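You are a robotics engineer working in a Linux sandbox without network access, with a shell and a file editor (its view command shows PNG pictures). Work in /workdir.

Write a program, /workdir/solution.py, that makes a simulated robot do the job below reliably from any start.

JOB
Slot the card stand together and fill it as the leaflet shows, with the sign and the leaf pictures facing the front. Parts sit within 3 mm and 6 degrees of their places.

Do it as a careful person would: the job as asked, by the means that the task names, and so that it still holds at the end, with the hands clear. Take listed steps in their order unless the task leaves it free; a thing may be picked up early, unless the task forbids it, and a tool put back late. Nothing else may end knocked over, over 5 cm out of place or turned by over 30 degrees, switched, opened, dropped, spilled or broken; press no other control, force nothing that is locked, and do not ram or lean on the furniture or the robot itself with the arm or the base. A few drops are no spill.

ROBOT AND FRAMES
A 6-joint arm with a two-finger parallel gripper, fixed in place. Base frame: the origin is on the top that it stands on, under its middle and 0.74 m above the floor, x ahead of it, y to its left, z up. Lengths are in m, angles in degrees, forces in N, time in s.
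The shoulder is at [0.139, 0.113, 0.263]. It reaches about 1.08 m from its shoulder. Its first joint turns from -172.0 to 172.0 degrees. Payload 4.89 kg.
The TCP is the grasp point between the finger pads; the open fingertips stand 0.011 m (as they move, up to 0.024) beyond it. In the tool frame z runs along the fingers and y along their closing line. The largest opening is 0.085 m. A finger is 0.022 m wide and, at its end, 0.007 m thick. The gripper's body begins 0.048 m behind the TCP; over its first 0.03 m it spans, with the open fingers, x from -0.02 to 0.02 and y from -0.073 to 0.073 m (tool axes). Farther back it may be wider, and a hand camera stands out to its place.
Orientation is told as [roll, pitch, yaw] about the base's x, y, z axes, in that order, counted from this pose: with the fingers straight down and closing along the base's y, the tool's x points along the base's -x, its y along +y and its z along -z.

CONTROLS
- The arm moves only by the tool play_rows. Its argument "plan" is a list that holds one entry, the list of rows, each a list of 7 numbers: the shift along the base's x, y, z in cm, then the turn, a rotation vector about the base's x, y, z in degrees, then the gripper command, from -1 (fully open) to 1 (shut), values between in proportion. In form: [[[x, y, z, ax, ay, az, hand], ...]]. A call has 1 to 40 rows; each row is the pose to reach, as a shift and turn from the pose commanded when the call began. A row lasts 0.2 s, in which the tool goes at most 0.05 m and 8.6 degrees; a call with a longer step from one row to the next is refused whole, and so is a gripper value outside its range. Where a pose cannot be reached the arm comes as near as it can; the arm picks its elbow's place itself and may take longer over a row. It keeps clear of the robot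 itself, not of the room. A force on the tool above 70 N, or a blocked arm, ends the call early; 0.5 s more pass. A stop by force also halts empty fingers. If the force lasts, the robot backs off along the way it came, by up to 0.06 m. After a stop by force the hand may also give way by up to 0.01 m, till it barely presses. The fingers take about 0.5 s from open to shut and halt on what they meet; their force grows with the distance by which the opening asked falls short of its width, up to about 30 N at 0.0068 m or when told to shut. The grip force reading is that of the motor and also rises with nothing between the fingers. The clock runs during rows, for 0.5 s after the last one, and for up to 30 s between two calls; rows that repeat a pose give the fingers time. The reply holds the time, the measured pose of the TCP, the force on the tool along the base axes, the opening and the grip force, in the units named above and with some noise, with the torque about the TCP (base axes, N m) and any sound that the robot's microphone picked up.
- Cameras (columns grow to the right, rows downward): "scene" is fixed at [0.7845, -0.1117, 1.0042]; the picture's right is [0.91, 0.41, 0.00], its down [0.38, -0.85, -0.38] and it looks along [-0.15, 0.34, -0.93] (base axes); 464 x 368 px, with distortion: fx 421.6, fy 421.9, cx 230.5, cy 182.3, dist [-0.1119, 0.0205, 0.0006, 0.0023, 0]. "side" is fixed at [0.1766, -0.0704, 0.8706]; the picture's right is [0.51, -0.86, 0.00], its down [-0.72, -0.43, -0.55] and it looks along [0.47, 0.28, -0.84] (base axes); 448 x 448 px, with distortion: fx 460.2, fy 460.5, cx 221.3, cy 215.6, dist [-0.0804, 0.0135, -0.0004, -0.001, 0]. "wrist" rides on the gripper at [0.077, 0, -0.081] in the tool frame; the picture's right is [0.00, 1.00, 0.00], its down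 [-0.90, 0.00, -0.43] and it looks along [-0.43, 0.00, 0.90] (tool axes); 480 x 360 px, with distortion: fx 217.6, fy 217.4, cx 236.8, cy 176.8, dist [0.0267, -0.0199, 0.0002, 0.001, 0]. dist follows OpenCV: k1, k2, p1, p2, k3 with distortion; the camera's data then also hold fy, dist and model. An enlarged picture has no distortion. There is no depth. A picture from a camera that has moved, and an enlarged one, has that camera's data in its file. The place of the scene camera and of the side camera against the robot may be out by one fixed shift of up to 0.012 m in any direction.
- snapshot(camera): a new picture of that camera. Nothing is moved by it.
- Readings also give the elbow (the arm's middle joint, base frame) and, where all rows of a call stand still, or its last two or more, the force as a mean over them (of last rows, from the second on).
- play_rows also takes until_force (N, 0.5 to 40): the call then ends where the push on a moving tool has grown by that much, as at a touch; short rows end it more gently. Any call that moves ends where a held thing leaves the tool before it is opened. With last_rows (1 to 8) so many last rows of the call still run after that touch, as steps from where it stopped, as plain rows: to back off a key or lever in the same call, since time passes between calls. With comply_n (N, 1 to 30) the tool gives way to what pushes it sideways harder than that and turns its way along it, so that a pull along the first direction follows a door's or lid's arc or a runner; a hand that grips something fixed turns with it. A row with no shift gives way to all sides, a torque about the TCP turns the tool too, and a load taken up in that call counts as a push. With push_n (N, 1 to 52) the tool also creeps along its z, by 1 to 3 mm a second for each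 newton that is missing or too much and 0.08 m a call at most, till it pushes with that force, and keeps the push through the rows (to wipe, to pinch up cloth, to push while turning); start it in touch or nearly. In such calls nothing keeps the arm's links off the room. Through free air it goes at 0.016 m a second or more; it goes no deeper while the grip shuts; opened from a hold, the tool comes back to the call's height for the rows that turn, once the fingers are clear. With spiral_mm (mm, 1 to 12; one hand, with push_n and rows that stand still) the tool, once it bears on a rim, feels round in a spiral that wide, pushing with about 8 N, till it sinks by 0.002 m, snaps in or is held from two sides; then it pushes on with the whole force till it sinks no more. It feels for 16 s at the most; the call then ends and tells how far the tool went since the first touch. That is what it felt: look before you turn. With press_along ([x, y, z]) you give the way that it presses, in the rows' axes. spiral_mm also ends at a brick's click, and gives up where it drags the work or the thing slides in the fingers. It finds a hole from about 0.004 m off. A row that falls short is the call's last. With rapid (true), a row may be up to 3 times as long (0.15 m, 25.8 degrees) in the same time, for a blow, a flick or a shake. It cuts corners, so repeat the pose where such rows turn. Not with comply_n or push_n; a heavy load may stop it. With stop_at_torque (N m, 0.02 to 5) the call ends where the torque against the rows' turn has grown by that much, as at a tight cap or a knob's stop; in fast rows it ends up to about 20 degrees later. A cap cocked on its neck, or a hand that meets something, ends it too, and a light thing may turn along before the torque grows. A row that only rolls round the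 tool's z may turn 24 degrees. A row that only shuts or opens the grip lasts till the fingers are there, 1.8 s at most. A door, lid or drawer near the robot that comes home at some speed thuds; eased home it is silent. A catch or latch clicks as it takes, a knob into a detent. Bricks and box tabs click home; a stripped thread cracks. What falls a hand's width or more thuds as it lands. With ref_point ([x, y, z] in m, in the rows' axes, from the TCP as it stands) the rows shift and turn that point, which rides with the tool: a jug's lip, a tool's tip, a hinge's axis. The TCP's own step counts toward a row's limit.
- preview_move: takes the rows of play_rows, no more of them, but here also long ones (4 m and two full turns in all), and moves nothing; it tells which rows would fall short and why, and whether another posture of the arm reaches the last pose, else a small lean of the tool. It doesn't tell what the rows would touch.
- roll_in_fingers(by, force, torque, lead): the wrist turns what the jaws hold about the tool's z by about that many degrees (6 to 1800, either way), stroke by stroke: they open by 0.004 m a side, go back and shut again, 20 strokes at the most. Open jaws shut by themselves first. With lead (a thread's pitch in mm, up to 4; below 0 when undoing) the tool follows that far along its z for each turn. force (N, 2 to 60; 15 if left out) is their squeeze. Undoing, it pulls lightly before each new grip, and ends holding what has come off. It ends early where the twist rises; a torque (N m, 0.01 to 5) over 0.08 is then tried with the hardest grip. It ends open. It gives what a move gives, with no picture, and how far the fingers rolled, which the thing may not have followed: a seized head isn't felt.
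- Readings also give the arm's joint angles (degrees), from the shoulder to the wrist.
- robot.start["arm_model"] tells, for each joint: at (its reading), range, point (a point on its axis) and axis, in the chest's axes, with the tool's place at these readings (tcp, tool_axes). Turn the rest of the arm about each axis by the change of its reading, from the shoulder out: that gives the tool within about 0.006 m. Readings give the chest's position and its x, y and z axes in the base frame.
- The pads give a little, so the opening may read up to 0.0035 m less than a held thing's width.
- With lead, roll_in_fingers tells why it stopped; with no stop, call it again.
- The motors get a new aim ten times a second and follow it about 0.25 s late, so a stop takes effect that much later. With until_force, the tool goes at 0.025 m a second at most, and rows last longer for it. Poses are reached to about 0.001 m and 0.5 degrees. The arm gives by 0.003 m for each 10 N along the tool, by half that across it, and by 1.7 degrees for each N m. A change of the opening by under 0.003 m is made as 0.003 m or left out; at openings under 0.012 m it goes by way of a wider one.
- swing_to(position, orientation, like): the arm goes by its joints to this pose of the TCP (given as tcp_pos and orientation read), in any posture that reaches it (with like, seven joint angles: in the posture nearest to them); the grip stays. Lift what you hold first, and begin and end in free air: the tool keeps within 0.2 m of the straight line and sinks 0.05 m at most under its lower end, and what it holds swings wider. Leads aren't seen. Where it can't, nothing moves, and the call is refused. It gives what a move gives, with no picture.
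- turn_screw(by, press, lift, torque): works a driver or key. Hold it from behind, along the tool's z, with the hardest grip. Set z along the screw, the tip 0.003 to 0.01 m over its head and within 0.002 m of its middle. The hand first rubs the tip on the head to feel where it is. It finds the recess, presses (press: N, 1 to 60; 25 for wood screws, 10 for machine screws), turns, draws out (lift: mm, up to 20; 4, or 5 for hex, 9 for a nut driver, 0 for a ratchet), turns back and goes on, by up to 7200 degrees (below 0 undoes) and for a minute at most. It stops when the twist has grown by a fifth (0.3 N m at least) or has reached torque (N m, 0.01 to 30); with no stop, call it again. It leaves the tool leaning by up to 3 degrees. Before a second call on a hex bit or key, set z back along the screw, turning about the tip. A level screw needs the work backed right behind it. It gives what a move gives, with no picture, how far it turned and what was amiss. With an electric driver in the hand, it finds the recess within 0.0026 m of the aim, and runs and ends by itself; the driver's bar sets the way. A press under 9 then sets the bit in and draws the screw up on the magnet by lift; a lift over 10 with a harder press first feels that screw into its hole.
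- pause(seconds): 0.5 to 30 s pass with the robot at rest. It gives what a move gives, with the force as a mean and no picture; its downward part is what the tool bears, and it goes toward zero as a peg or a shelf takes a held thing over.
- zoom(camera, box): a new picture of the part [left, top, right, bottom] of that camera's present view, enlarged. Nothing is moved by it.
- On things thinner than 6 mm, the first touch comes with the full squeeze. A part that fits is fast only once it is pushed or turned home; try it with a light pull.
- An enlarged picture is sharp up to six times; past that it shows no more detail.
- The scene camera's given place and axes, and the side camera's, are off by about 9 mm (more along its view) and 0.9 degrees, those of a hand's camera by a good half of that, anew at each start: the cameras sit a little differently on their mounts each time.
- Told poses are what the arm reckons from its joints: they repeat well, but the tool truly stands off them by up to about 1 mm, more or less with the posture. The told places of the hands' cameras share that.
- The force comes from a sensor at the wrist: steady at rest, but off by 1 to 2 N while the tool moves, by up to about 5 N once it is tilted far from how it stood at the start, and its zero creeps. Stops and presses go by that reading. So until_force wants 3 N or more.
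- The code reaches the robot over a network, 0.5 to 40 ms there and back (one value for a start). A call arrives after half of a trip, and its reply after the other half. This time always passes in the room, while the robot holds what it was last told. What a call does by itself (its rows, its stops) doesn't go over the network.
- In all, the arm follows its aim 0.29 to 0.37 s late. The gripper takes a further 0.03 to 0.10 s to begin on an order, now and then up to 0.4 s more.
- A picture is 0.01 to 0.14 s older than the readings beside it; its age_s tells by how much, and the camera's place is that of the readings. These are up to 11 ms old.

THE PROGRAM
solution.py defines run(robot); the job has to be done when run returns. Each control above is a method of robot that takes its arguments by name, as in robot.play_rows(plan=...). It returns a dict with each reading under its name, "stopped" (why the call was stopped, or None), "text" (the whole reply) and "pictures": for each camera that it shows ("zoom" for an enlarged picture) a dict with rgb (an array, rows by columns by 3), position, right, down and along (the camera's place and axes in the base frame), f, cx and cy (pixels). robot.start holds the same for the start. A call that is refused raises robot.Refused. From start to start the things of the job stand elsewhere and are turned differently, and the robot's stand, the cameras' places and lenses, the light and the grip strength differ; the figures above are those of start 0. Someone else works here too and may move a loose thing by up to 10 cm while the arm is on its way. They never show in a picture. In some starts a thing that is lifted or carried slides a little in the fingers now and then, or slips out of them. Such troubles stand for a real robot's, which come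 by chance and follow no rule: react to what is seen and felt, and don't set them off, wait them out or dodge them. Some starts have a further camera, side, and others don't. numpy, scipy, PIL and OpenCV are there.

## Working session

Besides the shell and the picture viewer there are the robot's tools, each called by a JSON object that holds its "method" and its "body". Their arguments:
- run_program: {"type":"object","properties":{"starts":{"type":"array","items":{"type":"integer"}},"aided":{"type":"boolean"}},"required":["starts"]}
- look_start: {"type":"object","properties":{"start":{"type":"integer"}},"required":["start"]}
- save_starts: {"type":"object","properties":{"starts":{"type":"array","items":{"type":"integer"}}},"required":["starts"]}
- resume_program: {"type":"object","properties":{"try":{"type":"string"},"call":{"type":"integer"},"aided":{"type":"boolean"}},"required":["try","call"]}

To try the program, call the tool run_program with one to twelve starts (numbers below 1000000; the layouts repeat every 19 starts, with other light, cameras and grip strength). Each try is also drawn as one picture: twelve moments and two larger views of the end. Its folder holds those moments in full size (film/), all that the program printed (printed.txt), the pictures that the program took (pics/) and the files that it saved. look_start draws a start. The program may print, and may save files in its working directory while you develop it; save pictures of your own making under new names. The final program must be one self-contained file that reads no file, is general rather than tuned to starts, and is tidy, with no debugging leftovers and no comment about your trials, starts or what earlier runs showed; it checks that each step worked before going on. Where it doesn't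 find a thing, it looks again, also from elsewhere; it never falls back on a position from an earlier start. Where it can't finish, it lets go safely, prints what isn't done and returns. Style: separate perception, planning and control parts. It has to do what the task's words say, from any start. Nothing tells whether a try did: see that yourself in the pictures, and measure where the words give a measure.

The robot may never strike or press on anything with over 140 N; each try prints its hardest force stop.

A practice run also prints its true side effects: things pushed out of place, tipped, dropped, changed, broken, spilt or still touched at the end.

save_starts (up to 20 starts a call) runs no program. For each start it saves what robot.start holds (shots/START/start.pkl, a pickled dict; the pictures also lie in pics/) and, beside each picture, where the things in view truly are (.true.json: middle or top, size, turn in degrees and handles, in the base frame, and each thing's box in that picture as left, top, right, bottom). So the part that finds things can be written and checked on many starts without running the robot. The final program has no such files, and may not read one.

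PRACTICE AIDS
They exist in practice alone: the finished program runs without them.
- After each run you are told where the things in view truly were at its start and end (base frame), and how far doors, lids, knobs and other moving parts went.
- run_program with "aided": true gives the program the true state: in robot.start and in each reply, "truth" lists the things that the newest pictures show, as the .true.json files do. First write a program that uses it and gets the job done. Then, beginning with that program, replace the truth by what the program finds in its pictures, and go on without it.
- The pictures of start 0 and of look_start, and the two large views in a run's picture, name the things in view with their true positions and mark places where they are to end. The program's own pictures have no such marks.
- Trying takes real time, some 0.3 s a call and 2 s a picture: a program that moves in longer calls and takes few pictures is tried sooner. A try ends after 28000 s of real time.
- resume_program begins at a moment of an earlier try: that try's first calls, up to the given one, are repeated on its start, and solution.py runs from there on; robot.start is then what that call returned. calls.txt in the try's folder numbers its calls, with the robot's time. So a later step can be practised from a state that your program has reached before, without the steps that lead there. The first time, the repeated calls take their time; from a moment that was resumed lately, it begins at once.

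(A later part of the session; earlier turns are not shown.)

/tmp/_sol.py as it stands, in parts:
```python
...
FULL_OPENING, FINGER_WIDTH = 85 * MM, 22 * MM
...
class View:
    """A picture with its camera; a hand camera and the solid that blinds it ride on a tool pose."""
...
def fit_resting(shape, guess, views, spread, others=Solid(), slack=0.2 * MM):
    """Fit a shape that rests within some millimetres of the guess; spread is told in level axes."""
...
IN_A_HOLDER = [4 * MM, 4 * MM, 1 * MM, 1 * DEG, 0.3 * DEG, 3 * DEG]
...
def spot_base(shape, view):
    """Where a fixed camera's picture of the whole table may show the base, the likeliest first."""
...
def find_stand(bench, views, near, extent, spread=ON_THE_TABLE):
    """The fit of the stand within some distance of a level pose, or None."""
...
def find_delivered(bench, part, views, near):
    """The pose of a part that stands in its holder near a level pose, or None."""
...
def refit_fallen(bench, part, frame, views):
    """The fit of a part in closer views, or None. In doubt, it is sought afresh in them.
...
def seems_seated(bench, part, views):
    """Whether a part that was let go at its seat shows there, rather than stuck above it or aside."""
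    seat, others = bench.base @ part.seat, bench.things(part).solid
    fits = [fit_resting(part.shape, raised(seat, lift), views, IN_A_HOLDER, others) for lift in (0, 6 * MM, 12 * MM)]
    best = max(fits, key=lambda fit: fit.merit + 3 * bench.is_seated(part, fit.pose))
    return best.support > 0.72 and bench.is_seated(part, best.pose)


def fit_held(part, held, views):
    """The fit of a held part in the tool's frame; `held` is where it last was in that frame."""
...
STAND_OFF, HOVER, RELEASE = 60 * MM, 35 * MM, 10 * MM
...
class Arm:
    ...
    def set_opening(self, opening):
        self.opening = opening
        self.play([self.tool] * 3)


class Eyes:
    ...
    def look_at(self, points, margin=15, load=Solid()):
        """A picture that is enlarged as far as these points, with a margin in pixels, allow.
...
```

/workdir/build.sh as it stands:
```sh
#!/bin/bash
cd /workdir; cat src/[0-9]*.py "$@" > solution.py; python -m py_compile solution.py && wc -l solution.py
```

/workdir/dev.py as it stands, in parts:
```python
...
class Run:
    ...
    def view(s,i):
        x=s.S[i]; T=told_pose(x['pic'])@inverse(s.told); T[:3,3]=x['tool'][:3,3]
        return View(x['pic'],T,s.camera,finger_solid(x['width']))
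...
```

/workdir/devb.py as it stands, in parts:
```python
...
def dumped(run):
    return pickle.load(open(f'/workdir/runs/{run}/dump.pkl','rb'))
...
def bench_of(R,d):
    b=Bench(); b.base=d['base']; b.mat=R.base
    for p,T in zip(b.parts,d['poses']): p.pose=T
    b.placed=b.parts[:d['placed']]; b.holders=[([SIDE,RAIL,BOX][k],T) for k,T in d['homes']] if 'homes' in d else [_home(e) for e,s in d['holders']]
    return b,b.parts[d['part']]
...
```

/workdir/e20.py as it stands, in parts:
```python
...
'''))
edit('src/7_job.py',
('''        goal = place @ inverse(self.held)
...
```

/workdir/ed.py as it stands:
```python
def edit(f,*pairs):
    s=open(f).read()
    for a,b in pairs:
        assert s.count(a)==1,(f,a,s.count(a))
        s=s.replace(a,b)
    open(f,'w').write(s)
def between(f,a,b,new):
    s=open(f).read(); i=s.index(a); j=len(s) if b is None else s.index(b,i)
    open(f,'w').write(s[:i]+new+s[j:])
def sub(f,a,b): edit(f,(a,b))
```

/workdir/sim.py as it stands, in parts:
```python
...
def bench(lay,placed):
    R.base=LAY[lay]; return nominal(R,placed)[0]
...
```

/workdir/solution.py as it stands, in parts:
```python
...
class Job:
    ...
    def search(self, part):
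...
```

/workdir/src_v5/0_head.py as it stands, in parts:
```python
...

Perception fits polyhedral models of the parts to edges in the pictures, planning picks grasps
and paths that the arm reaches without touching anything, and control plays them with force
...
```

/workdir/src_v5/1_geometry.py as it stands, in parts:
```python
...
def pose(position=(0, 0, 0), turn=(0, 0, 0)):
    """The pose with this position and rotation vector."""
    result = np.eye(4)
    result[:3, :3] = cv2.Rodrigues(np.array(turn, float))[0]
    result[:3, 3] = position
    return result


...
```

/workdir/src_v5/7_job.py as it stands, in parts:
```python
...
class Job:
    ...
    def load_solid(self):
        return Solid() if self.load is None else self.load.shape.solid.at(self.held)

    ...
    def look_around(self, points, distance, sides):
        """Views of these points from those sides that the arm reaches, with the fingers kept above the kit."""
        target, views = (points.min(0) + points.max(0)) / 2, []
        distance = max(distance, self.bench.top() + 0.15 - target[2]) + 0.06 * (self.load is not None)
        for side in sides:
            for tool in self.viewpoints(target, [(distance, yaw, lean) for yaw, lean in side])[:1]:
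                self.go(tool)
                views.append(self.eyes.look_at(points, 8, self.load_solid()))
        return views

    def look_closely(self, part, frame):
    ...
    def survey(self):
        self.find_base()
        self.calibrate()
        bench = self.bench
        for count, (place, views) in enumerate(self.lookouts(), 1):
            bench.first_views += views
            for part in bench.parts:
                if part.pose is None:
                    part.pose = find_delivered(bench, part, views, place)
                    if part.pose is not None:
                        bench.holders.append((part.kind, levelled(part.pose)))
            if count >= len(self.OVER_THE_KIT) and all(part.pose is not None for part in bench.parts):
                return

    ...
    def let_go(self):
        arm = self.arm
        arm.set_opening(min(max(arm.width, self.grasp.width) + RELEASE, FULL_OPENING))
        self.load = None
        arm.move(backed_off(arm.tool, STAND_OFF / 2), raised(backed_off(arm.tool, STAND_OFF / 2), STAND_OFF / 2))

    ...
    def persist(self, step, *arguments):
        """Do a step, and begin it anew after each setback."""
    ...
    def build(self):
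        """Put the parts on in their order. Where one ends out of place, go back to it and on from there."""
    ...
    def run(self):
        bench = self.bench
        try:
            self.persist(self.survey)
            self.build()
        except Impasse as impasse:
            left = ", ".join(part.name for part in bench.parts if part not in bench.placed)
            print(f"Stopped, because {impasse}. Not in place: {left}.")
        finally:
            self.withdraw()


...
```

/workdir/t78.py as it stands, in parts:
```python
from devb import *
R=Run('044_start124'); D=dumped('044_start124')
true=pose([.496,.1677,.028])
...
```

{"method": "run_program", "body": {"starts": [2001,2002,2003,2004,2005,2006,2007,2008,2009,2010,2011,2012]}}

```text
start 2001: the program ran to its end; ended at 537 s after 296 calls; force stops 0; side effects: none; picture: runs/047_start2001/film.png
truly, at the start (base frame, m): stand base middle [0.624, -0.316, 0.024], turned -44.0 degrees; stepped side middle [0.511, -0.239, 0.075], turned -44.0 degrees; stepped side middle [0.471, -0.201, 0.075], turned -44.0 degrees; sign rail middle [0.308, -0.22, 0.039], turned -44.0 degrees; plain rail middle [0.35, -0.176, 0.039], turned -44.0 degrees; plain rail middle [0.391, -0.133, 0.039], turned -44.0 degrees; plain rail middle [0.433, -0.09, 0.039], turned -44.0 degrees; plain rail middle [0.474, -0.046, 0.039], turned -44.0 degrees; red card box middle [0.78, -0.595, 0.048], turned -44.0 degrees; yellow card box middle [0.769, -0.404, 0.048], turned -44.0 degrees; green card box middle [0.679, -0.498, 0.048], turned -44.0 degrees; purple card box middle [0.87, -0.501, 0.048], turned -44.0 degrees; card stand leaflet middle [0.885, -0.18, 0.133], turned -42.0 degrees;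 grey project board middle [0.608, -0.333, 0.014], turned -44.0 degrees
truly, at the end (base frame, m): stand base middle [0.624, -0.317, 0.024], turned -44.0 degrees; stepped side middle [0.655, -0.337, 0.094], turned -44.0 degrees; stepped side middle [0.603, -0.287, 0.094], turned -44.0 degrees; sign rail middle [0.593, -0.35, 0.07], turned -44.0 degrees; plain rail middle [0.628, -0.313, 0.11], turned -44.0 degrees; plain rail middle [0.61, -0.332, 0.09], turned -44.0 degrees; plain rail middle [0.646, -0.294, 0.13], turned -44.0 degrees; plain rail middle [0.665, -0.275, 0.15], turned -44.0 degrees; red card box middle [0.601, -0.341, 0.119], turned -44.0 degrees; yellow card box middle [0.618, -0.322, 0.139], turned -44.0 degrees; green card box middle [0.638, -0.304, 0.159], turned -44.0 degrees; purple card box middle [0.656, -0.285, 0.179], turned -44.0 degrees; card stand leaflet middle [0.885, -0.18, 0.133], turned -42.0 degrees; grey project board middle [0.608, -0.333, 0.014], turned -44.0 degrees
Setback: stopped in row 5: the held thing left the tool; the commanded pose is now the measured one
cpu 68 calls 297

start 2002: the program ran to its end; ended at 486 s after 272 calls; force stops 0; side effects: none; picture: runs/047_start2002/film.png
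truly, at the start (base frame, m): stand base middle [0.636, -0.311, 0.024], turned -45.0 degrees; stepped side middle [0.524, -0.231, 0.075], turned -45.0 degrees; stepped side middle [0.486, -0.192, 0.075], turned -45.0 degrees; sign rail middle [0.322, -0.207, 0.039], turned -45.0 degrees; plain rail middle [0.365, -0.165, 0.039], turned -45.0 degrees; plain rail middle [0.407, -0.122, 0.039], turned -45.0 degrees; plain rail middle [0.45, -0.08, 0.039], turned -45.0 degrees; plain rail middle [0.492, -0.038, 0.039], turned -45.0 degrees; red card box middle [0.784, -0.593, 0.048], turned -45.0 degrees; yellow card box middle [0.778, -0.402, 0.048], turned -45.0 degrees; green card box middle [0.686, -0.494, 0.048], turned -45.0 degrees; purple card box middle [0.877, -0.502, 0.048], turned -45.0 degrees; green leaf blotter middle [0.361, 0.167, 0.024], turned -45.0 degrees; red leaf blotter middle [0.291, 0.098, 0.024], turned -45.0 degrees; felt pad middle [0.222, 0.028, 0.024], turned -45.0 degrees; wing nut middle [0.133, 0.122, 0.019], turned 45.0 degrees
truly, at the end (base frame, m): stand base middle [0.636, -0.311, 0.024], turned -45.0 degrees; stepped side middle [0.666, -0.332, 0.094], turned -45.0 degrees; stepped side middle [0.615, -0.281, 0.094], turned -45.0 degrees; sign rail middle [0.603, -0.344, 0.07], turned -45.0 degrees; plain rail middle [0.621, -0.326, 0.09], turned -45.0 degrees; plain rail middle [0.64, -0.307, 0.11], turned -45.0 degrees; plain rail middle [0.658, -0.289, 0.13], turned -45.0 degrees; plain rail middle [0.677, -0.271, 0.15], turned -45.0 degrees; red card box middle [0.612, -0.335, 0.119], turned -45.0 degrees; yellow card box middle [0.63, -0.316, 0.139], turned -45.0 degrees; green card box middle [0.649, -0.299, 0.159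], turned -45.0 degrees; purple card box middle [0.667, -0.281, 0.179], turned -45.0 degrees; green leaf blotter middle [0.361, 0.167, 0.024], turned -45.0 degrees; red leaf blotter middle [0.291, 0.098, 0.024], turned -45.0 degrees; felt pad middle [0.222, 0.028, 0.024], turned -45.0 degrees; wing nut middle [0.133, 0.122, 0.019], turned 45.0 degrees
cpu 61 calls 273

start 2003: the program ran to its end; ended at 489 s after 276 calls; force stops 0; side effects: none; picture: runs/047_start2003/film.png
truly, at the start (base frame, m): stand base middle [0.76, 0.23, 0.024], turned 0.0 degrees; stepped side middle [0.625, 0.208, 0.075], turned 0.0 degrees; stepped side middle [0.57, 0.208, 0.075], turned 0.0 degrees; sign rail middle [0.465, 0.082, 0.039], turned 0.0 degrees; plain rail middle [0.465, 0.142, 0.039], turned 0.0 degrees; plain rail middle [0.465, 0.202, 0.039], turned 0.0 degrees; plain rail middle [0.465, 0.262, 0.039], turned 0.0 degrees; plain rail middle [0.465, 0.322, 0.039], turned 0.0 degrees; red card box middle [1.065, 0.137, 0.048], turned 0.0 degrees; yellow card box middle [0.925, 0.267, 0.048], turned 0.0 degrees; green card box middle [0.925, 0.137, 0.048], turned 0.0 degrees; purple card box middle [1.065, 0.267, 0.048], turned 0.0 degrees; green leaf blotter middle [0.237, 0.373, 0.024], turned 0.0 degrees; leaf press leaflet middle [0.025, 0.564, 0.133], turned 0.0 degrees; red leaf blotter middle [0.237, 0.275, 0.024], turned 0.0 degrees
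truly, at the end (base frame, m): stand base middle [0.76, 0.23, 0.024], turned 0.0 degrees; stepped side middle [0.796, 0.237, 0.094], turned 0.0 degrees; stepped side middle [0.724, 0.237, 0.094], turned 0.0 degrees; sign rail middle [0.761, 0.184, 0.07], turned 0.0 degrees; plain rail middle [0.76, 0.21, 0.09], turned 0.0 degrees; plain rail middle [0.76, 0.236, 0.11], turned 0.0 degrees; plain rail middle [0.76, 0.262, 0.13], turned 0.0 degrees; plain rail middle [0.76, 0.288, 0.15], turned 0.0 degrees; red card box middle [0.761, 0.197, 0.119], turned 1.0 degrees; yellow card box middle [0.76, 0.222, 0.139], turned 0.0 degrees; green card box middle [0.76, 0.249, 0.159], turned 0.0 degrees; purple card box middle [0.761, 0.276, 0.179], turned 0.0 degrees; green leaf blotter middle [0.237, 0.373, 0.024], turned 0.0 degrees; leaf press leaflet middle [0.025, 0.564, 0.133], turned 0.0 degrees; red leaf blotter middle [0.237, 0.275, 0.024], turned 0.0 degrees
cpu 65 calls 277

start 2004: the program ran to its end; ended at 494 s after 273 calls; force stops 0; side effects: none; picture: runs/047_start2004/film.png
truly, at the start (base frame, m): stand base middle [0.76, 0.231, 0.024], turned 0.0 degrees; stepped side middle [0.625, 0.208, 0.075], turned 0.0 degrees; stepped side middle [0.57, 0.208, 0.075], turned 0.0 degrees; sign rail middle [0.465, 0.082, 0.039], turned 0.0 degrees; plain rail middle [0.465, 0.142, 0.039], turned 0.0 degrees; plain rail middle [0.465, 0.202, 0.039], turned 0.0 degrees; plain rail middle [0.465, 0.262, 0.039], turned 0.0 degrees; plain rail middle [0.465, 0.322, 0.039], turned 0.0 degrees; red card box middle [1.065, 0.137, 0.048], turned 0.0 degrees; yellow card box middle [0.925, 0.267, 0.048], turned 0.0 degrees; green card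 box middle [0.925, 0.137, 0.048], turned 0.0 degrees; purple card box middle [1.065, 0.267, 0.048], turned 0.0 degrees
truly, at the end (base frame, m): stand base middle [0.76, 0.23, 0.024], turned 0.0 degrees; stepped side middle [0.796, 0.238, 0.094], turned 0.0 degrees; stepped side middle [0.724, 0.237, 0.094], turned 0.0 degrees; sign rail middle [0.76, 0.184, 0.07], turned 0.0 degrees; plain rail middle [0.76, 0.21, 0.09], turned 0.0 degrees; plain rail middle [0.76, 0.237, 0.11], turned 0.0 degrees; plain rail middle [0.76, 0.262, 0.13], turned 0.0 degrees; plain rail middle [0.76, 0.289, 0.15], turned 0.0 degrees; red card box middle [0.76, 0.197, 0.119], turned 0.0 degrees; yellow card box middle [0.76, 0.223, 0.139], turned 0.0 degrees; green card box middle [0.761, 0.25, 0.159], turned 0.0 degrees; purple card box middle [0.761, 0.275, 0.179], turned 0.0 degrees
cpu 64 calls 274

start 2005: the program ran to its end; ended at 499 s after 275 calls; force stops 0; side effects: none; picture: runs/047_start2005/film.png
truly, at the start (base frame, m): stand base middle [0.763, 0.22, 0.024], turned -1.0 degrees; stepped side middle [0.628, 0.199, 0.075], turned -1.0 degrees; stepped side middle [0.573, 0.2, 0.075], turned -1.0 degrees; sign rail middle [0.466, 0.075, 0.039], turned -1.0 degrees; plain rail middle [0.467, 0.135, 0.039], turned -1.0 degrees; plain rail middle [0.467, 0.195, 0.039], turned -1.0 degrees; plain rail middle [0.468, 0.255, 0.039], turned -1.0 degrees; plain rail middle [0.469, 0.315, 0.039], turned -1.0 degrees; red card box middle [1.067, 0.123, 0.048], turned -1.0 degrees; yellow card box middle [0.928, 0.255, 0.048], turned -1.0 degrees; green card box middle [0.927, 0.125, 0.048], turned -1.0 degrees; purple card box middle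 [1.068, 0.253, 0.048], turned -1.0 degrees; red leaf blotter middle [0.237, 0.275, 0.024], turned 0.0 degrees; felt pad middle [0.237, 0.177, 0.024], turned 0.0 degrees; green leaf blotter middle [0.237, 0.373, 0.024], turned 0.0 degrees
truly, at the end (base frame, m): stand base middle [0.763, 0.22, 0.024], turned -1.0 degrees; stepped side middle [0.799, 0.227, 0.094], turned -1.0 degrees; stepped side middle [0.727, 0.228, 0.094], turned -1.0 degrees; sign rail middle [0.762, 0.175, 0.07], turned -1.0 degrees; plain rail middle [0.763, 0.201, 0.09], turned 0.0 degrees; plain rail middle [0.763, 0.227, 0.11], turned -1.0 degrees; plain rail middle [0.763, 0.253, 0.13], turned 0.0 degrees; plain rail middle [0.763, 0.279, 0.15], turned -1.0 degrees; red card box middle [0.762, 0.188, 0.119], turned 0.0 degrees; yellow card box middle [0.763, 0.213, 0.139], turned -1.0 degrees; green card box middle [0.763, 0.239, 0.159], turned -1.0 degrees; purple card box middle [0.763, 0.267, 0.179], turned 0.0 degrees; red leaf blotter middle [0.237, 0.275, 0.024], turned 0.0 degrees; felt pad middle [0.237, 0.177, 0.024], turned 0.0 degrees; green leaf blotter middle [0.237, 0.373, 0.024], turned 0.0 degrees
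cpu 64 calls 276

start 2006: the program ran to its end; ended at 485 s after 271 calls; force stops 0; side effects: none; picture: runs/047_start2006/film.png
truly, at the start (base frame, m): stand base middle [0.625, -0.324, 0.024], turned -44.0 degrees; stepped side middle [0.512, -0.246, 0.075], turned -44.0 degrees; stepped side middle [0.473, -0.208, 0.075], turned -44.0 degrees; sign rail middle [0.31, -0.225, 0.039], turned -44.0 degrees; plain rail middle [0.351, -0.182, 0.039], turned -44.0 degrees; plain rail middle [0.393, -0.139, 0.039], turned -44.0 degrees; plain rail middle [0.435, -0.096, 0.039], turned -44.0 degrees; plain rail middle [0.477, -0.053, 0.039], turned -44.0 degrees; red card box middle [0.778, -0.603, 0.048], turned -44.0 degrees; yellow card box middle [0.768, -0.413, 0.048], turned -44.0 degrees; green card box middle [0.678, -0.506, 0.048], turned -44.0 degrees; purple card box middle [0.869, -0.51, 0.048], turned -44.0 degrees
truly, at the end (base frame, m): stand base middle [0.625, -0.324, 0.024], turned -44.0 degrees; stepped side middle [0.656, -0.344, 0.094], turned -44.0 degrees; stepped side middle [0.605, -0.293, 0.094], turned -44.0 degrees; sign rail middle [0.594, -0.357, 0.07], turned -44.0 degrees; plain rail middle [0.611, -0.338, 0.09], turned -44.0 degrees; plain rail middle [0.63, -0.319, 0.11], turned -44.0 degrees; plain rail middle [0.648, -0.301, 0.13], turned -45.0 degrees; plain rail middle [0.666, -0.282, 0.15], turned -44.0 degrees; red card box middle [0.603, -0.347, 0.119], turned -45.0 degrees; yellow card box middle [0.621, -0.33, 0.139], turned -44.0 degrees; green card box middle [0.639, -0.31, 0.159], turned -44.0 degrees; purple card box middle [0.658, -0.291, 0.179], turned -44.0 degrees
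cpu 60 calls 272

start 2007: the program ran to its end; ended at 482 s after 275 calls; force stops 0; side effects: none; picture: runs/047_start2007/film.png
truly, at the start (base frame, m): stand base middle [0.76, 0.231, 0.024], turned 0.0 degrees; stepped side middle [0.625, 0.208, 0.075], turned 0.0 degrees; stepped side middle [0.57, 0.208, 0.075], turned 0.0 degrees; sign rail middle [0.465, 0.082, 0.039], turned 0.0 degrees; plain rail middle [0.465, 0.142, 0.039], turned 0.0 degrees; plain rail middle [0.465, 0.202, 0.039], turned 0.0 degrees; plain rail middle [0.465, 0.262, 0.039], turned 0.0 degrees; plain rail middle [0.465, 0.322, 0.039], turned 0.0 degrees; red card box middle [1.065, 0.137, 0.048], turned 0.0 degrees; yellow card box middle [0.925, 0.267, 0.048], turned 0.0 degrees; green card box middle [0.925, 0.137, 0.048], turned 0.0 degrees; purple card box middle [1.065, 0.267, 0.048], turned 0.0 degrees
truly, at the end (base frame, m): stand base middle [0.76, 0.231, 0.024], turned 0.0 degrees; stepped side middle [0.796, 0.238, 0.094], turned 0.0 degrees; stepped side middle [0.724, 0.238, 0.094], turned 0.0 degrees; sign rail middle [0.76, 0.185, 0.07], turned 0.0 degrees; plain rail middle [0.76, 0.21, 0.09], turned 0.0 degrees; plain rail middle [0.76, 0.236, 0.11], turned 0.0 degrees; plain rail middle [0.761, 0.263, 0.13], turned 0.0 degrees; plain rail middle [0.76, 0.289, 0.15], turned 0.0 degrees; red card box middle [0.76, 0.197, 0.119], turned 0.0 degrees; yellow card box middle [0.761, 0.224, 0.139], turned 0.0 degrees; green card box middle [0.76, 0.249, 0.159], turned 0.0 degrees; purple card box middle [0.76, 0.276, 0.179], turned 0.0 degrees
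cpu 63 calls 276

start 2008: the program ran to its end; ended at 489 s after 275 calls; force stops 0; side effects: none; picture: runs/047_start2008/film.png
truly, at the start (base frame, m): stand base middle [0.761, 0.22, 0.024], turned 0.0 degrees; stepped side middle [0.626, 0.197, 0.075], turned 0.0 degrees; stepped side middle [0.571, 0.197, 0.075], turned 0.0 degrees; sign rail middle [0.466, 0.072, 0.039], turned 0.0 degrees; plain rail middle [0.466, 0.132, 0.039], turned 0.0 degrees; plain rail middle [0.466, 0.192, 0.039], turned 0.0 degrees; plain rail middle [0.466, 0.252, 0.039], turned 0.0 degrees; plain rail middle [0.466, 0.312, 0.039], turned 0.0 degrees; red card box middle [1.066, 0.126, 0.048], turned 0.0 degrees; yellow card box middle [0.926, 0.256, 0.048], turned 0.0 degrees; green card box middle [0.926, 0.126, 0.048], turned 0.0 degrees; purple card box middle [1.066, 0.256, 0.048], turned 0.0 degrees; red leaf blotter middle [0.237, 0.275, 0.024], turned 0.0 degrees; felt pad middle [0.237, 0.177, 0.024], turned 0.0 degrees; green leaf blotter middle [0.237, 0.373, 0.024], turned 0.0 degrees; wing nut middle [0.108, 0.18, 0.019], turned 90.0 degrees
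truly, at the end (base frame, m): stand base middle [0.761, 0.22, 0.024], turned 0.0 degrees; stepped side middle [0.797, 0.227, 0.094], turned 0.0 degrees; stepped side middle [0.725, 0.227, 0.094], turned 0.0 degrees; sign rail middle [0.761, 0.174, 0.07], turned 0.0 degrees; plain rail middle [0.761, 0.2, 0.09], turned 0.0 degrees; plain rail middle [0.761, 0.226, 0.11], turned 0.0 degrees; plain rail middle [0.761, 0.252, 0.13], turned 0.0 degrees; plain rail middle [0.761, 0.278, 0.15], turned 0.0 degrees; red card box middle [0.761, 0.187, 0.119], turned -1.0 degrees; yellow card box middle [0.761, 0.213, 0.139], turned 0.0 degrees; green card box middle [0.761, 0.238, 0.159], turned 0.0 degrees; purple card box middle [0.761, 0.265, 0.179], turned 0.0 degrees; red leaf blotter middle [0.237, 0.275, 0.024], turned 0.0 degrees; felt pad middle [0.237, 0.177, 0.024], turned 0.0 degrees; green leaf blotter middle [0.237, 0.373, 0.024], turned 0.0 degrees; wing nut middle [0.108, 0.18, 0.019], turned 90.0 degrees
cpu 65 calls 276

start 2009: the program ran to its end; ended at 474 s after 269 calls; force stops 0; side effects: none; picture: runs/047_start2009/film.png
truly, at the start (base frame, m): stand base middle [0.76, 0.217, 0.024], turned 2.0 degrees; stepped side middle [0.625, 0.191, 0.075], turned 2.0 degrees; stepped side middle [0.57, 0.19, 0.075], turned 2.0 degrees; sign rail middle [0.469, 0.061, 0.039], turned 2.0 degrees; plain rail middle [0.467, 0.121, 0.039], turned 2.0 degrees; plain rail middle [0.465, 0.181, 0.039], turned 2.0 degrees; plain rail middle [0.464, 0.241, 0.039], turned 2.0 degrees; plain rail middle [0.462, 0.301, 0.039], turned 2.0 degrees; red card box middle [1.067, 0.132, 0.048], turned 2.0 degrees; yellow card box middle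 [0.924, 0.258, 0.048], turned 2.0 degrees; green card box middle [0.927, 0.128, 0.048], turned 2.0 degrees; purple card box middle [1.063, 0.262, 0.048], turned 2.0 degrees
truly, at the end (base frame, m): stand base middle [0.76, 0.217, 0.024], turned 2.0 degrees; stepped side middle [0.796, 0.225, 0.094], turned 2.0 degrees; stepped side middle [0.724, 0.223, 0.094], turned 2.0 degrees; sign rail middle [0.761, 0.171, 0.07], turned 2.0 degrees; plain rail middle [0.76, 0.197, 0.09], turned 2.0 degrees; plain rail middle [0.76, 0.223, 0.11], turned 1.0 degrees; plain rail middle [0.759, 0.249, 0.13], turned 2.0 degrees; plain rail middle [0.758, 0.275, 0.15], turned 1.0 degrees; red card box middle [0.762, 0.184, 0.119], turned 2.0 degrees; yellow card box middle [0.76, 0.21, 0.139], turned 2.0 degrees; green card box middle [0.761, 0.236, 0.159], turned 1.0 degrees; purple card box middle [0.759, 0.263, 0.179], turned 1.0 degrees
cpu 63 calls 270

start 2010: the program ran to its end; ended at 483 s after 274 calls; force stops 0; side effects: none; picture: runs/047_start2010/film.png
truly, at the start (base frame, m): stand base middle [0.764, 0.214, 0.024], turned -1.0 degrees; stepped side middle [0.629, 0.194, 0.075], turned -1.0 degrees; stepped side middle [0.574, 0.195, 0.075], turned -1.0 degrees; sign rail middle [0.466, 0.071, 0.039], turned -1.0 degrees; plain rail middle [0.467, 0.131, 0.039], turned -1.0 degrees; plain rail middle [0.469, 0.191, 0.039], turned -1.0 degrees; plain rail middle [0.47, 0.251, 0.039], turned -1.0 degrees; plain rail middle [0.471, 0.311, 0.039], turned -1.0 degrees; red card box middle [1.067, 0.113, 0.048], turned -1.0 degrees; yellow card box middle [0.93, 0.246, 0.048], turned -1.0 degrees; green card box middle [0.927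, 0.117, 0.048], turned -1.0 degrees; purple card box middle [1.07, 0.243, 0.048], turned -1.0 degrees; green leaf blotter middle [0.237, 0.373, 0.024], turned 0.0 degrees; red leaf blotter middle [0.237, 0.275, 0.024], turned 0.0 degrees; felt pad middle [0.237, 0.177, 0.024], turned 0.0 degrees; leaf press leaflet middle [0.025, 0.564, 0.133], turned 0.0 degrees
truly, at the end (base frame, m): stand base middle [0.764, 0.214, 0.024], turned -1.0 degrees; stepped side middle [0.801, 0.221, 0.094], turned -1.0 degrees; stepped side middle [0.729, 0.222, 0.094], turned -1.0 degrees; sign rail middle [0.763, 0.169, 0.07], turned -1.0 degrees; plain rail middle [0.764, 0.195, 0.09], turned -1.0 degrees; plain rail middle [0.765, 0.221, 0.11], turned -1.0 degrees; plain rail middle [0.765, 0.247, 0.13], turned -1.0 degrees; plain rail middle [0.766, 0.273, 0.15], turned -1.0 degrees; red card box middle [0.765, 0.181, 0.119], turned -1.0 degrees; yellow card box middle [0.764, 0.206, 0.139], turned -1.0 degrees; green card box middle [0.766, 0.234, 0.159], turned -1.0 degrees; purple card box middle [0.765, 0.259, 0.179], turned -1.0 degrees; green leaf blotter middle [0.237, 0.373, 0.024], turned 0.0 degrees; red leaf blotter middle [0.237, 0.275, 0.024], turned 0.0 degrees; felt pad middle [0.237, 0.177, 0.024], turned 0.0 degrees; leaf press leaflet middle [0.025, 0.564, 0.133], turned 0.0 degrees
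cpu 64 calls 275

start 2011: the program ran to its end; ended at 494 s after 272 calls; force stops 0; side effects: none; picture: runs/047_start2011/film.png
truly, at the start (base frame, m): stand base middle [0.76, 0.231, 0.024], turned 0.0 degrees; stepped side middle [0.625, 0.208, 0.075], turned 0.0 degrees; stepped side middle [0.57, 0.208, 0.075], turned 0.0 degrees; sign rail middle [0.465, 0.082, 0.039], turned 0.0 degrees; plain rail middle [0.465, 0.142, 0.039], turned 0.0 degrees; plain rail middle [0.465, 0.202, 0.039], turned 0.0 degrees; plain rail middle [0.465, 0.262, 0.039], turned 0.0 degrees; plain rail middle [0.465, 0.322, 0.039], turned 0.0 degrees; red card box middle [1.065, 0.137, 0.048], turned 0.0 degrees; yellow card box middle [0.925, 0.267, 0.048], turned 0.0 degrees; green card box middle [0.925, 0.137, 0.048], turned 0.0 degrees; purple card box middle [1.065, 0.267, 0.048], turned 0.0 degrees
truly, at the end (base frame, m): stand base middle [0.76, 0.23, 0.024], turned 0.0 degrees; stepped side middle [0.796, 0.237, 0.094], turned 0.0 degrees; stepped side middle [0.724, 0.237, 0.094], turned 0.0 degrees; sign rail middle [0.761, 0.184, 0.07], turned 0.0 degrees; plain rail middle [0.76, 0.237, 0.11], turned 0.0 degrees; plain rail middle [0.76, 0.21, 0.09], turned 0.0 degrees; plain rail middle [0.76, 0.262, 0.13], turned 0.0 degrees; plain rail middle [0.76, 0.288, 0.15], turned 0.0 degrees; red card box middle [0.76, 0.196, 0.119], turned 0.0 degrees; yellow card box middle [0.76, 0.224, 0.139], turned 0.0 degrees; green card box middle [0.761, 0.248, 0.159], turned 0.0 degrees; purple card box middle [0.76, 0.275, 0.179], turned 0.0 degrees
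cpu 63 calls 273

start 2012: the program ran to its end; ended at 488 s after 275 calls; force stops 0; side effects: none; picture: runs/047_start2012/film.png
truly, at the start (base frame, m): stand base middle [0.76, 0.23, 0.024], turned 0.0 degrees; stepped side middle [0.625, 0.208, 0.075], turned 0.0 degrees; stepped side middle [0.57, 0.208, 0.075], turned 0.0 degrees; sign rail middle [0.465, 0.082, 0.039], turned 0.0 degrees; plain rail middle [0.465, 0.142, 0.039], turned 0.0 degrees; plain rail middle [0.465, 0.202, 0.039], turned 0.0 degrees; plain rail middle [0.465, 0.262, 0.039], turned 0.0 degrees; plain rail middle [0.465, 0.322, 0.039], turned 0.0 degrees; red card box middle [1.065, 0.137, 0.048], turned 0.0 degrees; yellow card box middle [0.925, 0.267, 0.048], turned 0.0 degrees; green card box middle [0.925, 0.137, 0.048], turned 0.0 degrees; purple card box middle [1.065, 0.267, 0.048], turned 0.0 degrees; green leaf blotter middle [0.237, 0.373, 0.024], turned 0.0 degrees; red leaf blotter middle [0.237, 0.275, 0.024], turned 0.0 degrees; felt pad middle [0.237, 0.177, 0.024], turned 0.0 degrees; card stand leaflet middle [0.739, 0.522, 0.133], turned -11.0 degrees
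truly, at the end (base frame, m): stand base middle [0.76, 0.23, 0.024], turned 0.0 degrees; stepped side middle [0.724, 0.237, 0.094], turned 0.0 degrees; stepped side middle [0.797, 0.237, 0.094], turned 0.0 degrees; sign rail middle [0.761, 0.184, 0.07], turned 0.0 degrees; plain rail middle [0.76, 0.21, 0.09], turned 0.0 degrees; plain rail middle [0.76, 0.236, 0.11], turned 0.0 degrees; plain rail middle [0.76, 0.262, 0.13], turned 0.0 degrees; plain rail middle [0.761, 0.288, 0.15], turned 0.0 degrees; red card box middle [0.76, 0.196, 0.119], turned 0.0 degrees; yellow card box middle [0.76, 0.224, 0.139], turned 0.0 degrees; green card box middle [0.76, 0.248, 0.159], turned 0.0 degrees; purple card box middle [0.76, 0.275, 0.179], turned 0.0 degrees; green leaf blotter middle [0.237, 0.373, 0.024], turned 0.0 degrees; red leaf blotter middle [0.237, 0.275, 0.024], turned 0.0 degrees; felt pad middle [0.237, 0.177, 0.024], turned 0.0 degrees; card stand leaflet middle [0.739, 0.522, 0.133], turned -11.0 degrees
cpu 66 calls 276
```

```bash
cd /workdir; grep -c OK /tmp/new.txt; grep -v OK /tmp/new.txt; pgrep -f t79; grep -l blocked runs/047*/trace.txt
```

```text
111
027_start44 121 sign rail    tilt None err None MISS 10s
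027_start48 280 red card box tilt None err None MISS 10s
027_start49 171 plain rail 1 tilt 0.75/68/10 err 303 MISS 9s
028_start55 166 plain rail 1 tilt None err None MISS 17s
028_start55 178 plain rail 1 tilt None err None MISS 18s
12834
12835
```

```bash
cd /workdir; cat > t82.py <<'EOF'
from devb import *
import traceback,warnings
warnings.simplefilter('error')
R=Run('044_start124'); D=dumped('044_start124'); d=D[0]; b,p=bench_of(R,d); near=d['arg'][0]
T=pose([.5,.17,.009])
def black(i,val=0):
    v=R.view(i); v.rgb=np.full_like(v.rgb,val); return v
for name,views in (('none',lambda:[]),('one',lambda:[R.view(112)]),('black',lambda:[black(112),black(114),black(116)]),('away',lambda:[R.view(178),R.view(180)])):
  for q in (p,b.parts[7],b.parts[0]):
    for fn,f in dict(refit=lambda V:refit_fallen(b,q,T,V),seated=lambda V:seems_seated(b,q,V),stand0=lambda V:find_stand(b,V,b.base,0),stand=lambda V:find_stand(b,V,near,.2),deliv=lambda V:find_delivered(b,q,V,near),rest=lambda V:fit_resting(q.shape,T,V,IN_A_HOLDER).support,held=lambda V:V and fit_held(q,pose([0,0,.06],[np.pi,0,0]),V).support).items():
        if q is not p and fn.startswith('stand'): continue
        try: r=f(views())
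        except Exception as e: print(name,q.name,fn,'CRASH',repr(e)[:100],traceback.format_exc().splitlines()[-4:-2])
print('spot',end=' ')
v=View(R.L[0][2]['pictures']['scene']); v.rgb=np.zeros_like(v.rgb)
try: print(spot_base(b.base_shape,v))
except Exception as e: print('CRASH',repr(e))
EOF
python t82.py; cat src/1_geometry.py
```

```text
none plain rail 1 refit CRASH UnboundLocalError("cannot access local variable 'part' where it is not associated with a value") ['  File "/tmp/_sol.py", line 825, in adjust', '    return parameters, Fit.judged(part, left, directions)']
none plain rail 1 seated CRASH UnboundLocalError("cannot access local variable 'part' where it is not associated with a value") ['  File "/tmp/_sol.py", line 825, in adjust', '    return parameters, Fit.judged(part, left, directions)']
none plain rail 1 stand0 CRASH UnboundLocalError("cannot access local variable 'part' where it is not associated with a value") ['  File "/tmp/_sol.py", line 825, in adjust', '    return parameters, Fit.judged(part, left, directions)']
none plain rail 1 rest CRASH UnboundLocalError("cannot access local variable 'part' where it is not associated with a value") ['  File "/tmp/_sol.py", line 825, in adjust', '    return parameters, Fit.judged(part, left, directions)']
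none red card box refit CRASH UnboundLocalError("cannot access local variable 'part' where it is not associated with a value") ['  File "/tmp/_sol.py", line 825, in adjust', '    return parameters, Fit.judged(part, left, directions)']
none red card box seated CRASH UnboundLocalError("cannot access local variable 'part' where it is not associated with a value") ['  File "/tmp/_sol.py", line 825, in adjust', '    return parameters, Fit.judged(part, left, directions)']
none red card box rest CRASH UnboundLocalError("cannot access local variable 'part' where it is not associated with a value") ['  File "/tmp/_sol.py", line 825, in adjust', '    return parameters, Fit.judged(part, left, directions)']
none right stepped side refit CRASH UnboundLocalError("cannot access local variable 'part' where it is not associated with a value") ['  File "/tmp/_sol.py", line 825, in adjust', '    return parameters, Fit.judged(part, left, directions)']
none right stepped side seated CRASH UnboundLocalError("cannot access local variable 'part' where it is not associated with a value") ['  File "/tmp/_sol.py", line 825, in adjust', '    return parameters, Fit.judged(part, left, directions)']
none right stepped side rest CRASH UnboundLocalError("cannot access local variable 'part' where it is not associated with a value") ['  File "/tmp/_sol.py", line 825, in adjust', '    return parameters, Fit.judged(part, left, directions)']
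spot []

# ======================================================================================
# Geometry
# ======================================================================================

def pose(position=(0, 0, 0), turn=(0, 0, 0)):
    """The pose with this position and rotation vector."""
    result = np.eye(4)
    result[:3, :3] = cv2.Rodrigues(np.array(turn, float))[0]
    result[:3, 3] = position
    return result


def pose_from(position, y, z):
    """The pose with this position and these two axes."""
    result = pose(position)
    result[:3, :3] = np.array([np.cross(y, z), y, z]).T
    return result


def shifted(frame, shift):
    """A pose moved along the axes that it is given in."""
    return pose(shift) @ frame


def raised(frame, height):
    return shifted(frame, [0, 0, height])


def backed_off(tool, distance):
    return tool @ pose([0, 0, -distance])


def inverse(frame):
    result = np.eye(4)
    result[:3, :3] = frame[:3, :3].T
    result[:3, 3] = -frame[:3, :3].T @ frame[:3, 3]
    return result


def apply(frame, points):
    return np.asarray(points) @ frame[:3, :3].T + frame[:3, 3]


def turn_of(frame):
    return Rotation.from_matrix(frame[:3, :3]).as_rotvec()


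def yaw_of(frame):
    return np.arctan2(frame[1, 0], frame[0, 0])


def levelled(frame):
    return pose(frame[:3, 3], [0, 0, yaw_of(frame)])


def gap(first, second):
    """Distance and angle between two poses."""
    change = inverse(first) @ second
    return np.linalg.norm(change[:3, 3]), np.linalg.norm(turn_of(change))


def blend(first, second, share):
    """The pose that share of the way from one pose to another."""
    result = pose(turn=share * turn_of(second @ inverse(first))) @ first
    result[:3, 3] = first[:3, 3] + share * (second[:3, 3] - first[:3, 3])
    return result


def unit(vectors):
    return vectors / np.maximum(np.linalg.norm(vectors, axis=-1, keepdims=True), 1e-12)


def frame_along(position, direction):
    """A pose at this position with its x along the direction."""
    axis = unit(np.cross([1, 0, 0], direction) + [0, 0, 1e-9])
    return pose(position, axis * np.arccos(np.clip(direction[0], -1, 1)))


def grid(*axes):
    """All combinations of the values along these axes, one to a row."""
    return np.stack(np.meshgrid(*axes, indexing="ij"), -1).reshape(-1, len(axes))


def steps(reach, step):
    """Evenly spaced values from -reach to reach, zero among them."""
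    count = int(round(reach / step))
    return step * np.arange(-count, count + 1)


class Solid:
    """A union of convex pieces, each a set of half spaces (normal, offset)."""
    PLANES = 12

    def __init__(self, planes=None):
        self.planes = np.zeros((0, self.PLANES, 4)) if planes is None else planes

    @classmethod
    def hull(cls, points):
        planes = np.unique(ConvexHull(points).equations.round(7), axis=0)
        return cls(np.resize(planes, (cls.PLANES, 4))[None])

    @classmethod
    def box(cls, low, high):
        return cls.hull(grid(*zip(low, high)))

    @classmethod
    def union(cls, solids):
        return cls(np.concatenate([cls().planes] + [solid.planes for solid in solids]))

    def at(self, frame):
        normals = self.planes[..., :3] @ frame[:3, :3].T
        offsets = self.planes[..., 3] - normals @ frame[:3, 3]
        return Solid(np.concatenate([normals, offsets[..., None]], -1))

    def heights(self, points):
        """How far each point lies outside each plane of each piece."""
        return np.tensordot(points, self.planes[..., :3], (-1, -1)) + self.planes[..., 3]

    def clearance(self, points):
        """A lower bound on each point's distance from the solid; negative inside it."""
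        return self.heights(points).max(-1).min(-1, initial=np.inf)

    def hides(self, points, eye):
        """Which points have the solid between them and the eye."""
        start, end = self.heights(points), self.heights(eye)
        crossing = start / np.where(abs(start - end) < 1e-12, 1e-12, start - end)
        enters = np.where(start > 0, np.where(end > 0, 2, crossing), 0).max(-1)
        leaves = np.where((start <= 0) & (end > 0), crossing, 1).min(-1)
        return (enters < leaves).any(-1)


class Shape:
    """Points on a part's edges, and the solid that the part fills.

    For each point, `edges` holds its place, the edge's direction, the normals of the two faces
    that meet there, and the vectors that span these two faces. The edges are rounded by `radius`.
    """

    def __init__(self, edges, solid, radius=0.0):
        self.edges, self.solid, self.radius = edges, solid, radius
        self.points, self.tangents = edges[:, 0], edges[:, 1]
        self.normals, self.spans = edges[:, 2:4], edges[:, 4:6]

    @classmethod
    def union(cls, shapes):
        return cls(np.concatenate([shape.edges for shape in shapes]),
                   Solid.union(shape.solid for shape in shapes))

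    @property
    def directions(self):
        """The axis that each point's edge runs most nearly along."""
        return abs(self.tangents).argmax(1)

    def at(self, frame):
        edges = self.edges @ frame[:3, :3].T
        edges[:, 0] += frame[:3, 3]
        return Shape(edges, self.solid.at(frame), self.radius)

    def only(self, chosen):
        return Shape(self.edges[chosen], self.solid, self.radius)

    def clearance(self, other):
        """About how far two shapes are apart; negative where one reaches into the other."""
        return min(self.solid.clearance(other.points).min(), other.solid.clearance(self.points).min())

    def seen_from(self, eye):
        """The shape with its points moved to where the rounded edges show from there."""
        corner = self.normals.sum(1)
        sight = eye - self.points
        grazing = unit(np.cross(self.tangents, sight))
        grazing *= np.sign((grazing * corner).sum(1))[:, None]
        crease = (np.einsum("nfk,nk->nf", self.normals, sight) > 0).all(1)
        edges = self.edges.copy()
        edges[:, 0] += self.radius * (np.where(crease[:, None], unit(corner), grazing) - corner)
        return Shape(edges, self.solid)


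def edge_points(start, end, normals, spans):
    """Rows of Shape.edges along one straight edge."""
    length = np.linalg.norm(end - start)
    count = int(np.clip(length / (3.5 * MM), 4, 24)) if length > 4 * MM else 0
    rim = 1.5 * MM / length
    return [[start + share * (end - start), unit(end - start), *normals, *spans]
            for share in np.linspace(rim, 1 - rim, count)]


def plate(outline, thickness, radius=0.0):
    """A plate in the x-z plane with this anticlockwise outline, which has no overhangs in z."""
    corners = np.array([[x, 0, z] for x, z in outline], float)
    across = np.array([0, thickness, 0])
    runs = np.roll(corners, -1, 0) - corners
    outward = unit(np.cross([0, 1, 0], runs))
    edges = []
    for i, corner in enumerate(corners):
        for face in (-1, 1):
            start = corner + face * across / 2
            edges += edge_points(start, start + runs[i], [outward[i], face * unit(across)],
                                 [-face * across, -10 * MM * outward[i]])
        if np.cross(runs[i - 1], runs[i])[1] < 0:
            edges += edge_points(corner - across / 2, corner + across / 2,
                                 [outward[i - 1], outward[i]], [-runs[i - 1], runs[i]])
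    cuts = np.unique(corners[abs(runs[:, 0]) < 1e-9, 0].round(7))
    pieces = []
    for left, right in zip(cuts, cuts[1:]):
        column = []
        for corner, run in zip(corners, runs):
            low, high = sorted([corner[0], corner[0] + run[0]])
            if min(high, right) - max(low, left) > 1e-6:
                column += [corner + run * (x - corner[0]) / run[0]
                           for x in (max(low, left), min(high, right))]
        pieces.append(Solid.hull(np.vstack([column - across / 2, column + across / 2])))
    return Shape(np.array(edges), Solid.union(pieces), radius)


def block(length, thickness, height, radius=0.0):
    end = length / 2
    return plate([(-end, 0), (end, 0), (end, height), (-end, height)], thickness, radius)
Exception ignored in: <_io.FileIO name='/workdir/runs/044_start124/log.pkl' mode='rb' closefd=True>
Traceback (most recent call last):
  File "/workdir/dev.py", line 18, in load
    def load(run): return pickle.load(open(f'/workdir/runs/{run}/log.pkl','rb'))
ResourceWarning: unclosed file <_io.BufferedReader name='/workdir/runs/044_start124/log.pkl'>
Exception ignored in: <_io.FileIO name='/workdir/runs/044_start124/log.pkl' mode='rb' closefd=True>
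Traceback (most recent call last):
  File "/workdir/dev.py", line 18, in load
    def load(run): return pickle.load(open(f'/workdir/runs/{run}/log.pkl','rb'))
ResourceWarning: unclosed file <_io.BufferedReader name='/workdir/runs/044_start124/log.pkl'>
Exception ignored in: <_io.FileIO name='/workdir/runs/044_start124/trace.txt' mode='rb' closefd=True>
Traceback (most recent call last):
  File "/workdir/dev.py", line 33, in __init__
    s.trace=open(f'/workdir/runs/{run}/trace.txt').read()
ResourceWarning: unclosed file <_io.TextIOWrapper name='/workdir/runs/044_start124/trace.txt' mode='r' encoding='UTF-8'>
Exception ignored in: <_io.FileIO name='/workdir/runs/044_start124/dump.pkl' mode='rb' closefd=True>
Traceback (most recent call last):
  File "/workdir/devb.py", line 10, in dumped
    return pickle.load(open(f'/workdir/runs/{run}/dump.pkl','rb'))
ResourceWarning: unclosed file <_io.BufferedReader name='/workdir/runs/044_start124/dump.pkl'>
```

```bash
cd /workdir; cat > e22.py <<'EOF'
from ed import *
sub('src/7_job.py','''        """Views of these points from those sides that the arm reaches, with the fingers kept above the kit."""
''','''        """Views of these points from those sides that the arm reaches, or else from where the hand is."""
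''')
sub('src/7_job.py','''                views.append(self.eyes.look_at(points, 8, self.load_solid()))
        return views
''','''                views.append(self.eyes.look_at(points, 8, self.load_solid()))
        return views or [self.eyes.look_at(points, 8, self.load_solid())]
''')
sub('src/7_job.py','''        arm = self.arm
        arm.set_opening(min(max(arm.width, self.grasp.width) + RELEASE, FULL_OPENING))
        self.load = None
''','''        arm, self.load = self.arm, None
        arm.set_opening(min(max(arm.width, self.grasp.width) + RELEASE, FULL_OPENING))
''')
sub('src/7_job.py','''        bench = self.bench
        try:
            self.persist(self.survey)
            self.build()
        except Impasse as impasse:
            left = ", ".join(part.name for part in bench.parts if part not in bench.placed)
            print(f"Stopped, because {impasse}. Not in place: {left}.")
''','''        try:
            self.persist(self.survey)
            self.build()
        except Impasse as impasse:
            left = [f"placing the {part.name}" for part in self.bench.parts if part not in self.bench.placed]
            print(f"Stopped, because {impasse}. Not done: {', '.join(left + ['the last check'])}.")
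''')
EOF
python e22.py; cat chk.py; ./build.sh; python chk.py; grep -c OK /tmp/new.txt; grep -v OK /tmp/new.txt; pgrep -f t79
```

```text
# judge tries from pasted truth is not possible offline; list setbacks per run instead
import sys,glob
for d in sorted(glob.glob(f'runs/{sys.argv[1]}_*')):
    print(d,open(d+'/printed.txt').read().replace('\n',' | ')[:300])
2355 solution.py
120
027_start44 121 sign rail    tilt None err None MISS 10s
027_start48 280 red card box tilt None err None MISS 10s
027_start49 171 plain rail 1 tilt 0.75/68/10 err 303 MISS 9s
028_start55 166 plain rail 1 tilt None err None MISS 17s
028_start55 178 plain rail 1 tilt None err None MISS 18s
032_start70 391 green card b tilt None err None MISS 7s
12834
12835Traceback (most recent call last):
  File "/workdir/chk.py", line 3, in <module>
    for d in sorted(glob.glob(f'runs/{sys.argv[1]}_*')):
                                      ~~~~~~~~^^^
IndexError: list index out of range
```

```bash
cd /workdir; cat > tidy.py <<'EOF'
import ast,re,collections
s=open('solution.py').read(); t=ast.parse(s)
words=collections.Counter(re.findall(r'[A-Za-z_]\w*',s))
defs=set()
for n in ast.walk(t):
    if isinstance(n,(ast.FunctionDef,ast.ClassDef)): defs.add(n.name)
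    if isinstance(n,ast.Name) and isinstance(n.ctx,ast.Store): defs.add(n.id)
    if isinstance(n,ast.Attribute) and isinstance(n.ctx,ast.Store): defs.add(n.attr)
    if isinstance(n,ast.alias): defs.add((n.asname or n.name).split('.')[0])
print('once:',[d for d in defs if words[d]<2])
for f in ast.walk(t):
    if isinstance(f,ast.FunctionDef):
        st={n.id for n in ast.walk(f) if isinstance(n,ast.Name) and isinstance(n.ctx,ast.Store)}|{a.arg for a in f.args.args}
        ld={n.id for n in ast.walk(f) if isinstance(n,ast.Name) and isinstance(n.ctx,ast.Load)}
        u=st-ld-{'_','self','cls'}
        if u: print(f.name,u)
print('long:',[i+1 for i,l in enumerate(s.splitlines()) if len(l)>120])
print('triple blank:',[s[:m.start()].count('\n')+1 for m in re.finditer(r'\n\n\n\n',s)])
print([l for l in s.splitlines() if re.search(r'truth|open\(|pickle|debug|trial|start \d|print\(',l)])
print([ (s[:m.start()].count('\n')+1) for m in re.finditer(r'[^\n]\n\n# ====',s) ])
EOF
python tidy.py; grep -n -A1 "^# ====" solution.py | grep -v "====\|^--" | grep "# "
```

```text
once: []
long: []
triple blank: []
['                print(f"Setback: {setback}")', '            print(f"Setback: the {amiss.name} was knocked out of its place")', '            print(f"Stopped, because {impasse}. Not done: {\', \'.join(left + [\'the last check\'])}.")']
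[537, 1259]
27-# Geometry
246-# The kit and its leaflet
248-# A part's own frame lies at the middle of its foot with z up. Sides, rails and boxes run along
497-# The hand
540-# Perception: pictures and model fitting
837-# Perception: searching
1077-# Perception: recognising the kit
1262-# Planning
1397-# Planning: grasps, and moves that stand a fallen part up
1786-# Control: the arm and its camera
1903-# Control: the job
```

```bash
cd /workdir; python - <<'EOF'
import glob
for f in sorted(glob.glob('src/[0-9]*.py')):
    s=open(f).read().strip('\n')+'\n'
    open(f,'w').write(s if '0_head' in f else '\n\n'+s)
EOF
./build.sh; python tidy.py; sed -n 1,32p solution.py; tail -28 solution.py; cp solution.py final_candidate_1.py
```

```text
2357 solution.py
once: []
long: []
triple blank: []
['                print(f"Setback: {setback}")', '            print(f"Setback: the {amiss.name} was knocked out of its place")', '            print(f"Stopped, because {impasse}. Not done: {\', \'.join(left + [\'the last check\'])}.")']
[]
"""Slot the card stand together and fill it as its leaflet shows.

Perception fits polyhedral models of the parts to edges in the pictures, planning picks grasps
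and paths that the arm reaches without touching anything, and control plays them with force
guards. Lengths are in metres and angles in radians unless a name says otherwise; a pose is a
4 x 4 matrix.
"""
import contextlib
import copy
import itertools
import math
from dataclasses import dataclass, field, replace
from functools import cached_property, lru_cache, partial

import cv2
import numpy as np
from scipy.ndimage import gaussian_filter1d
from scipy.optimize import least_squares
from scipy.spatial import ConvexHull, KDTree
from scipy.spatial.transform import Rotation

MM = 0.001
DEG = np.pi / 180


# ======================================================================================
# Geometry
# ======================================================================================

def pose(position=(0, 0, 0), turn=(0, 0, 0)):
    """The pose with this position and rotation vector."""
    result = np.eye(4)
        """Put the parts on in their order. Where one ends out of place, go back to it and on from there."""
        bench = self.bench
        for _ in range(self.STEPS):
            if bench.due:
                self.persist(self.install, bench.due)
                continue
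            amiss = self.persist(self.review)
            if amiss is None:
                return
            print(f"Setback: the {amiss.name} was knocked out of its place")
            while bench.placed[-1] is not amiss:
                self.persist(self.take_off, bench.unplace(bench.placed[-1]))
            self.lose(bench.unplace(amiss))
        raise Impasse("the parts didn't stay in their places")

    def run(self):
        try:
            self.persist(self.survey)
            self.build()
        except Impasse as impasse:
            left = [f"placing the {part.name}" for part in self.bench.parts if part not in self.bench.placed]
            print(f"Stopped, because {impasse}. Not done: {', '.join(left + ['the last check'])}.")
        finally:
            self.withdraw()


def run(robot):
    Job(robot).run()
```

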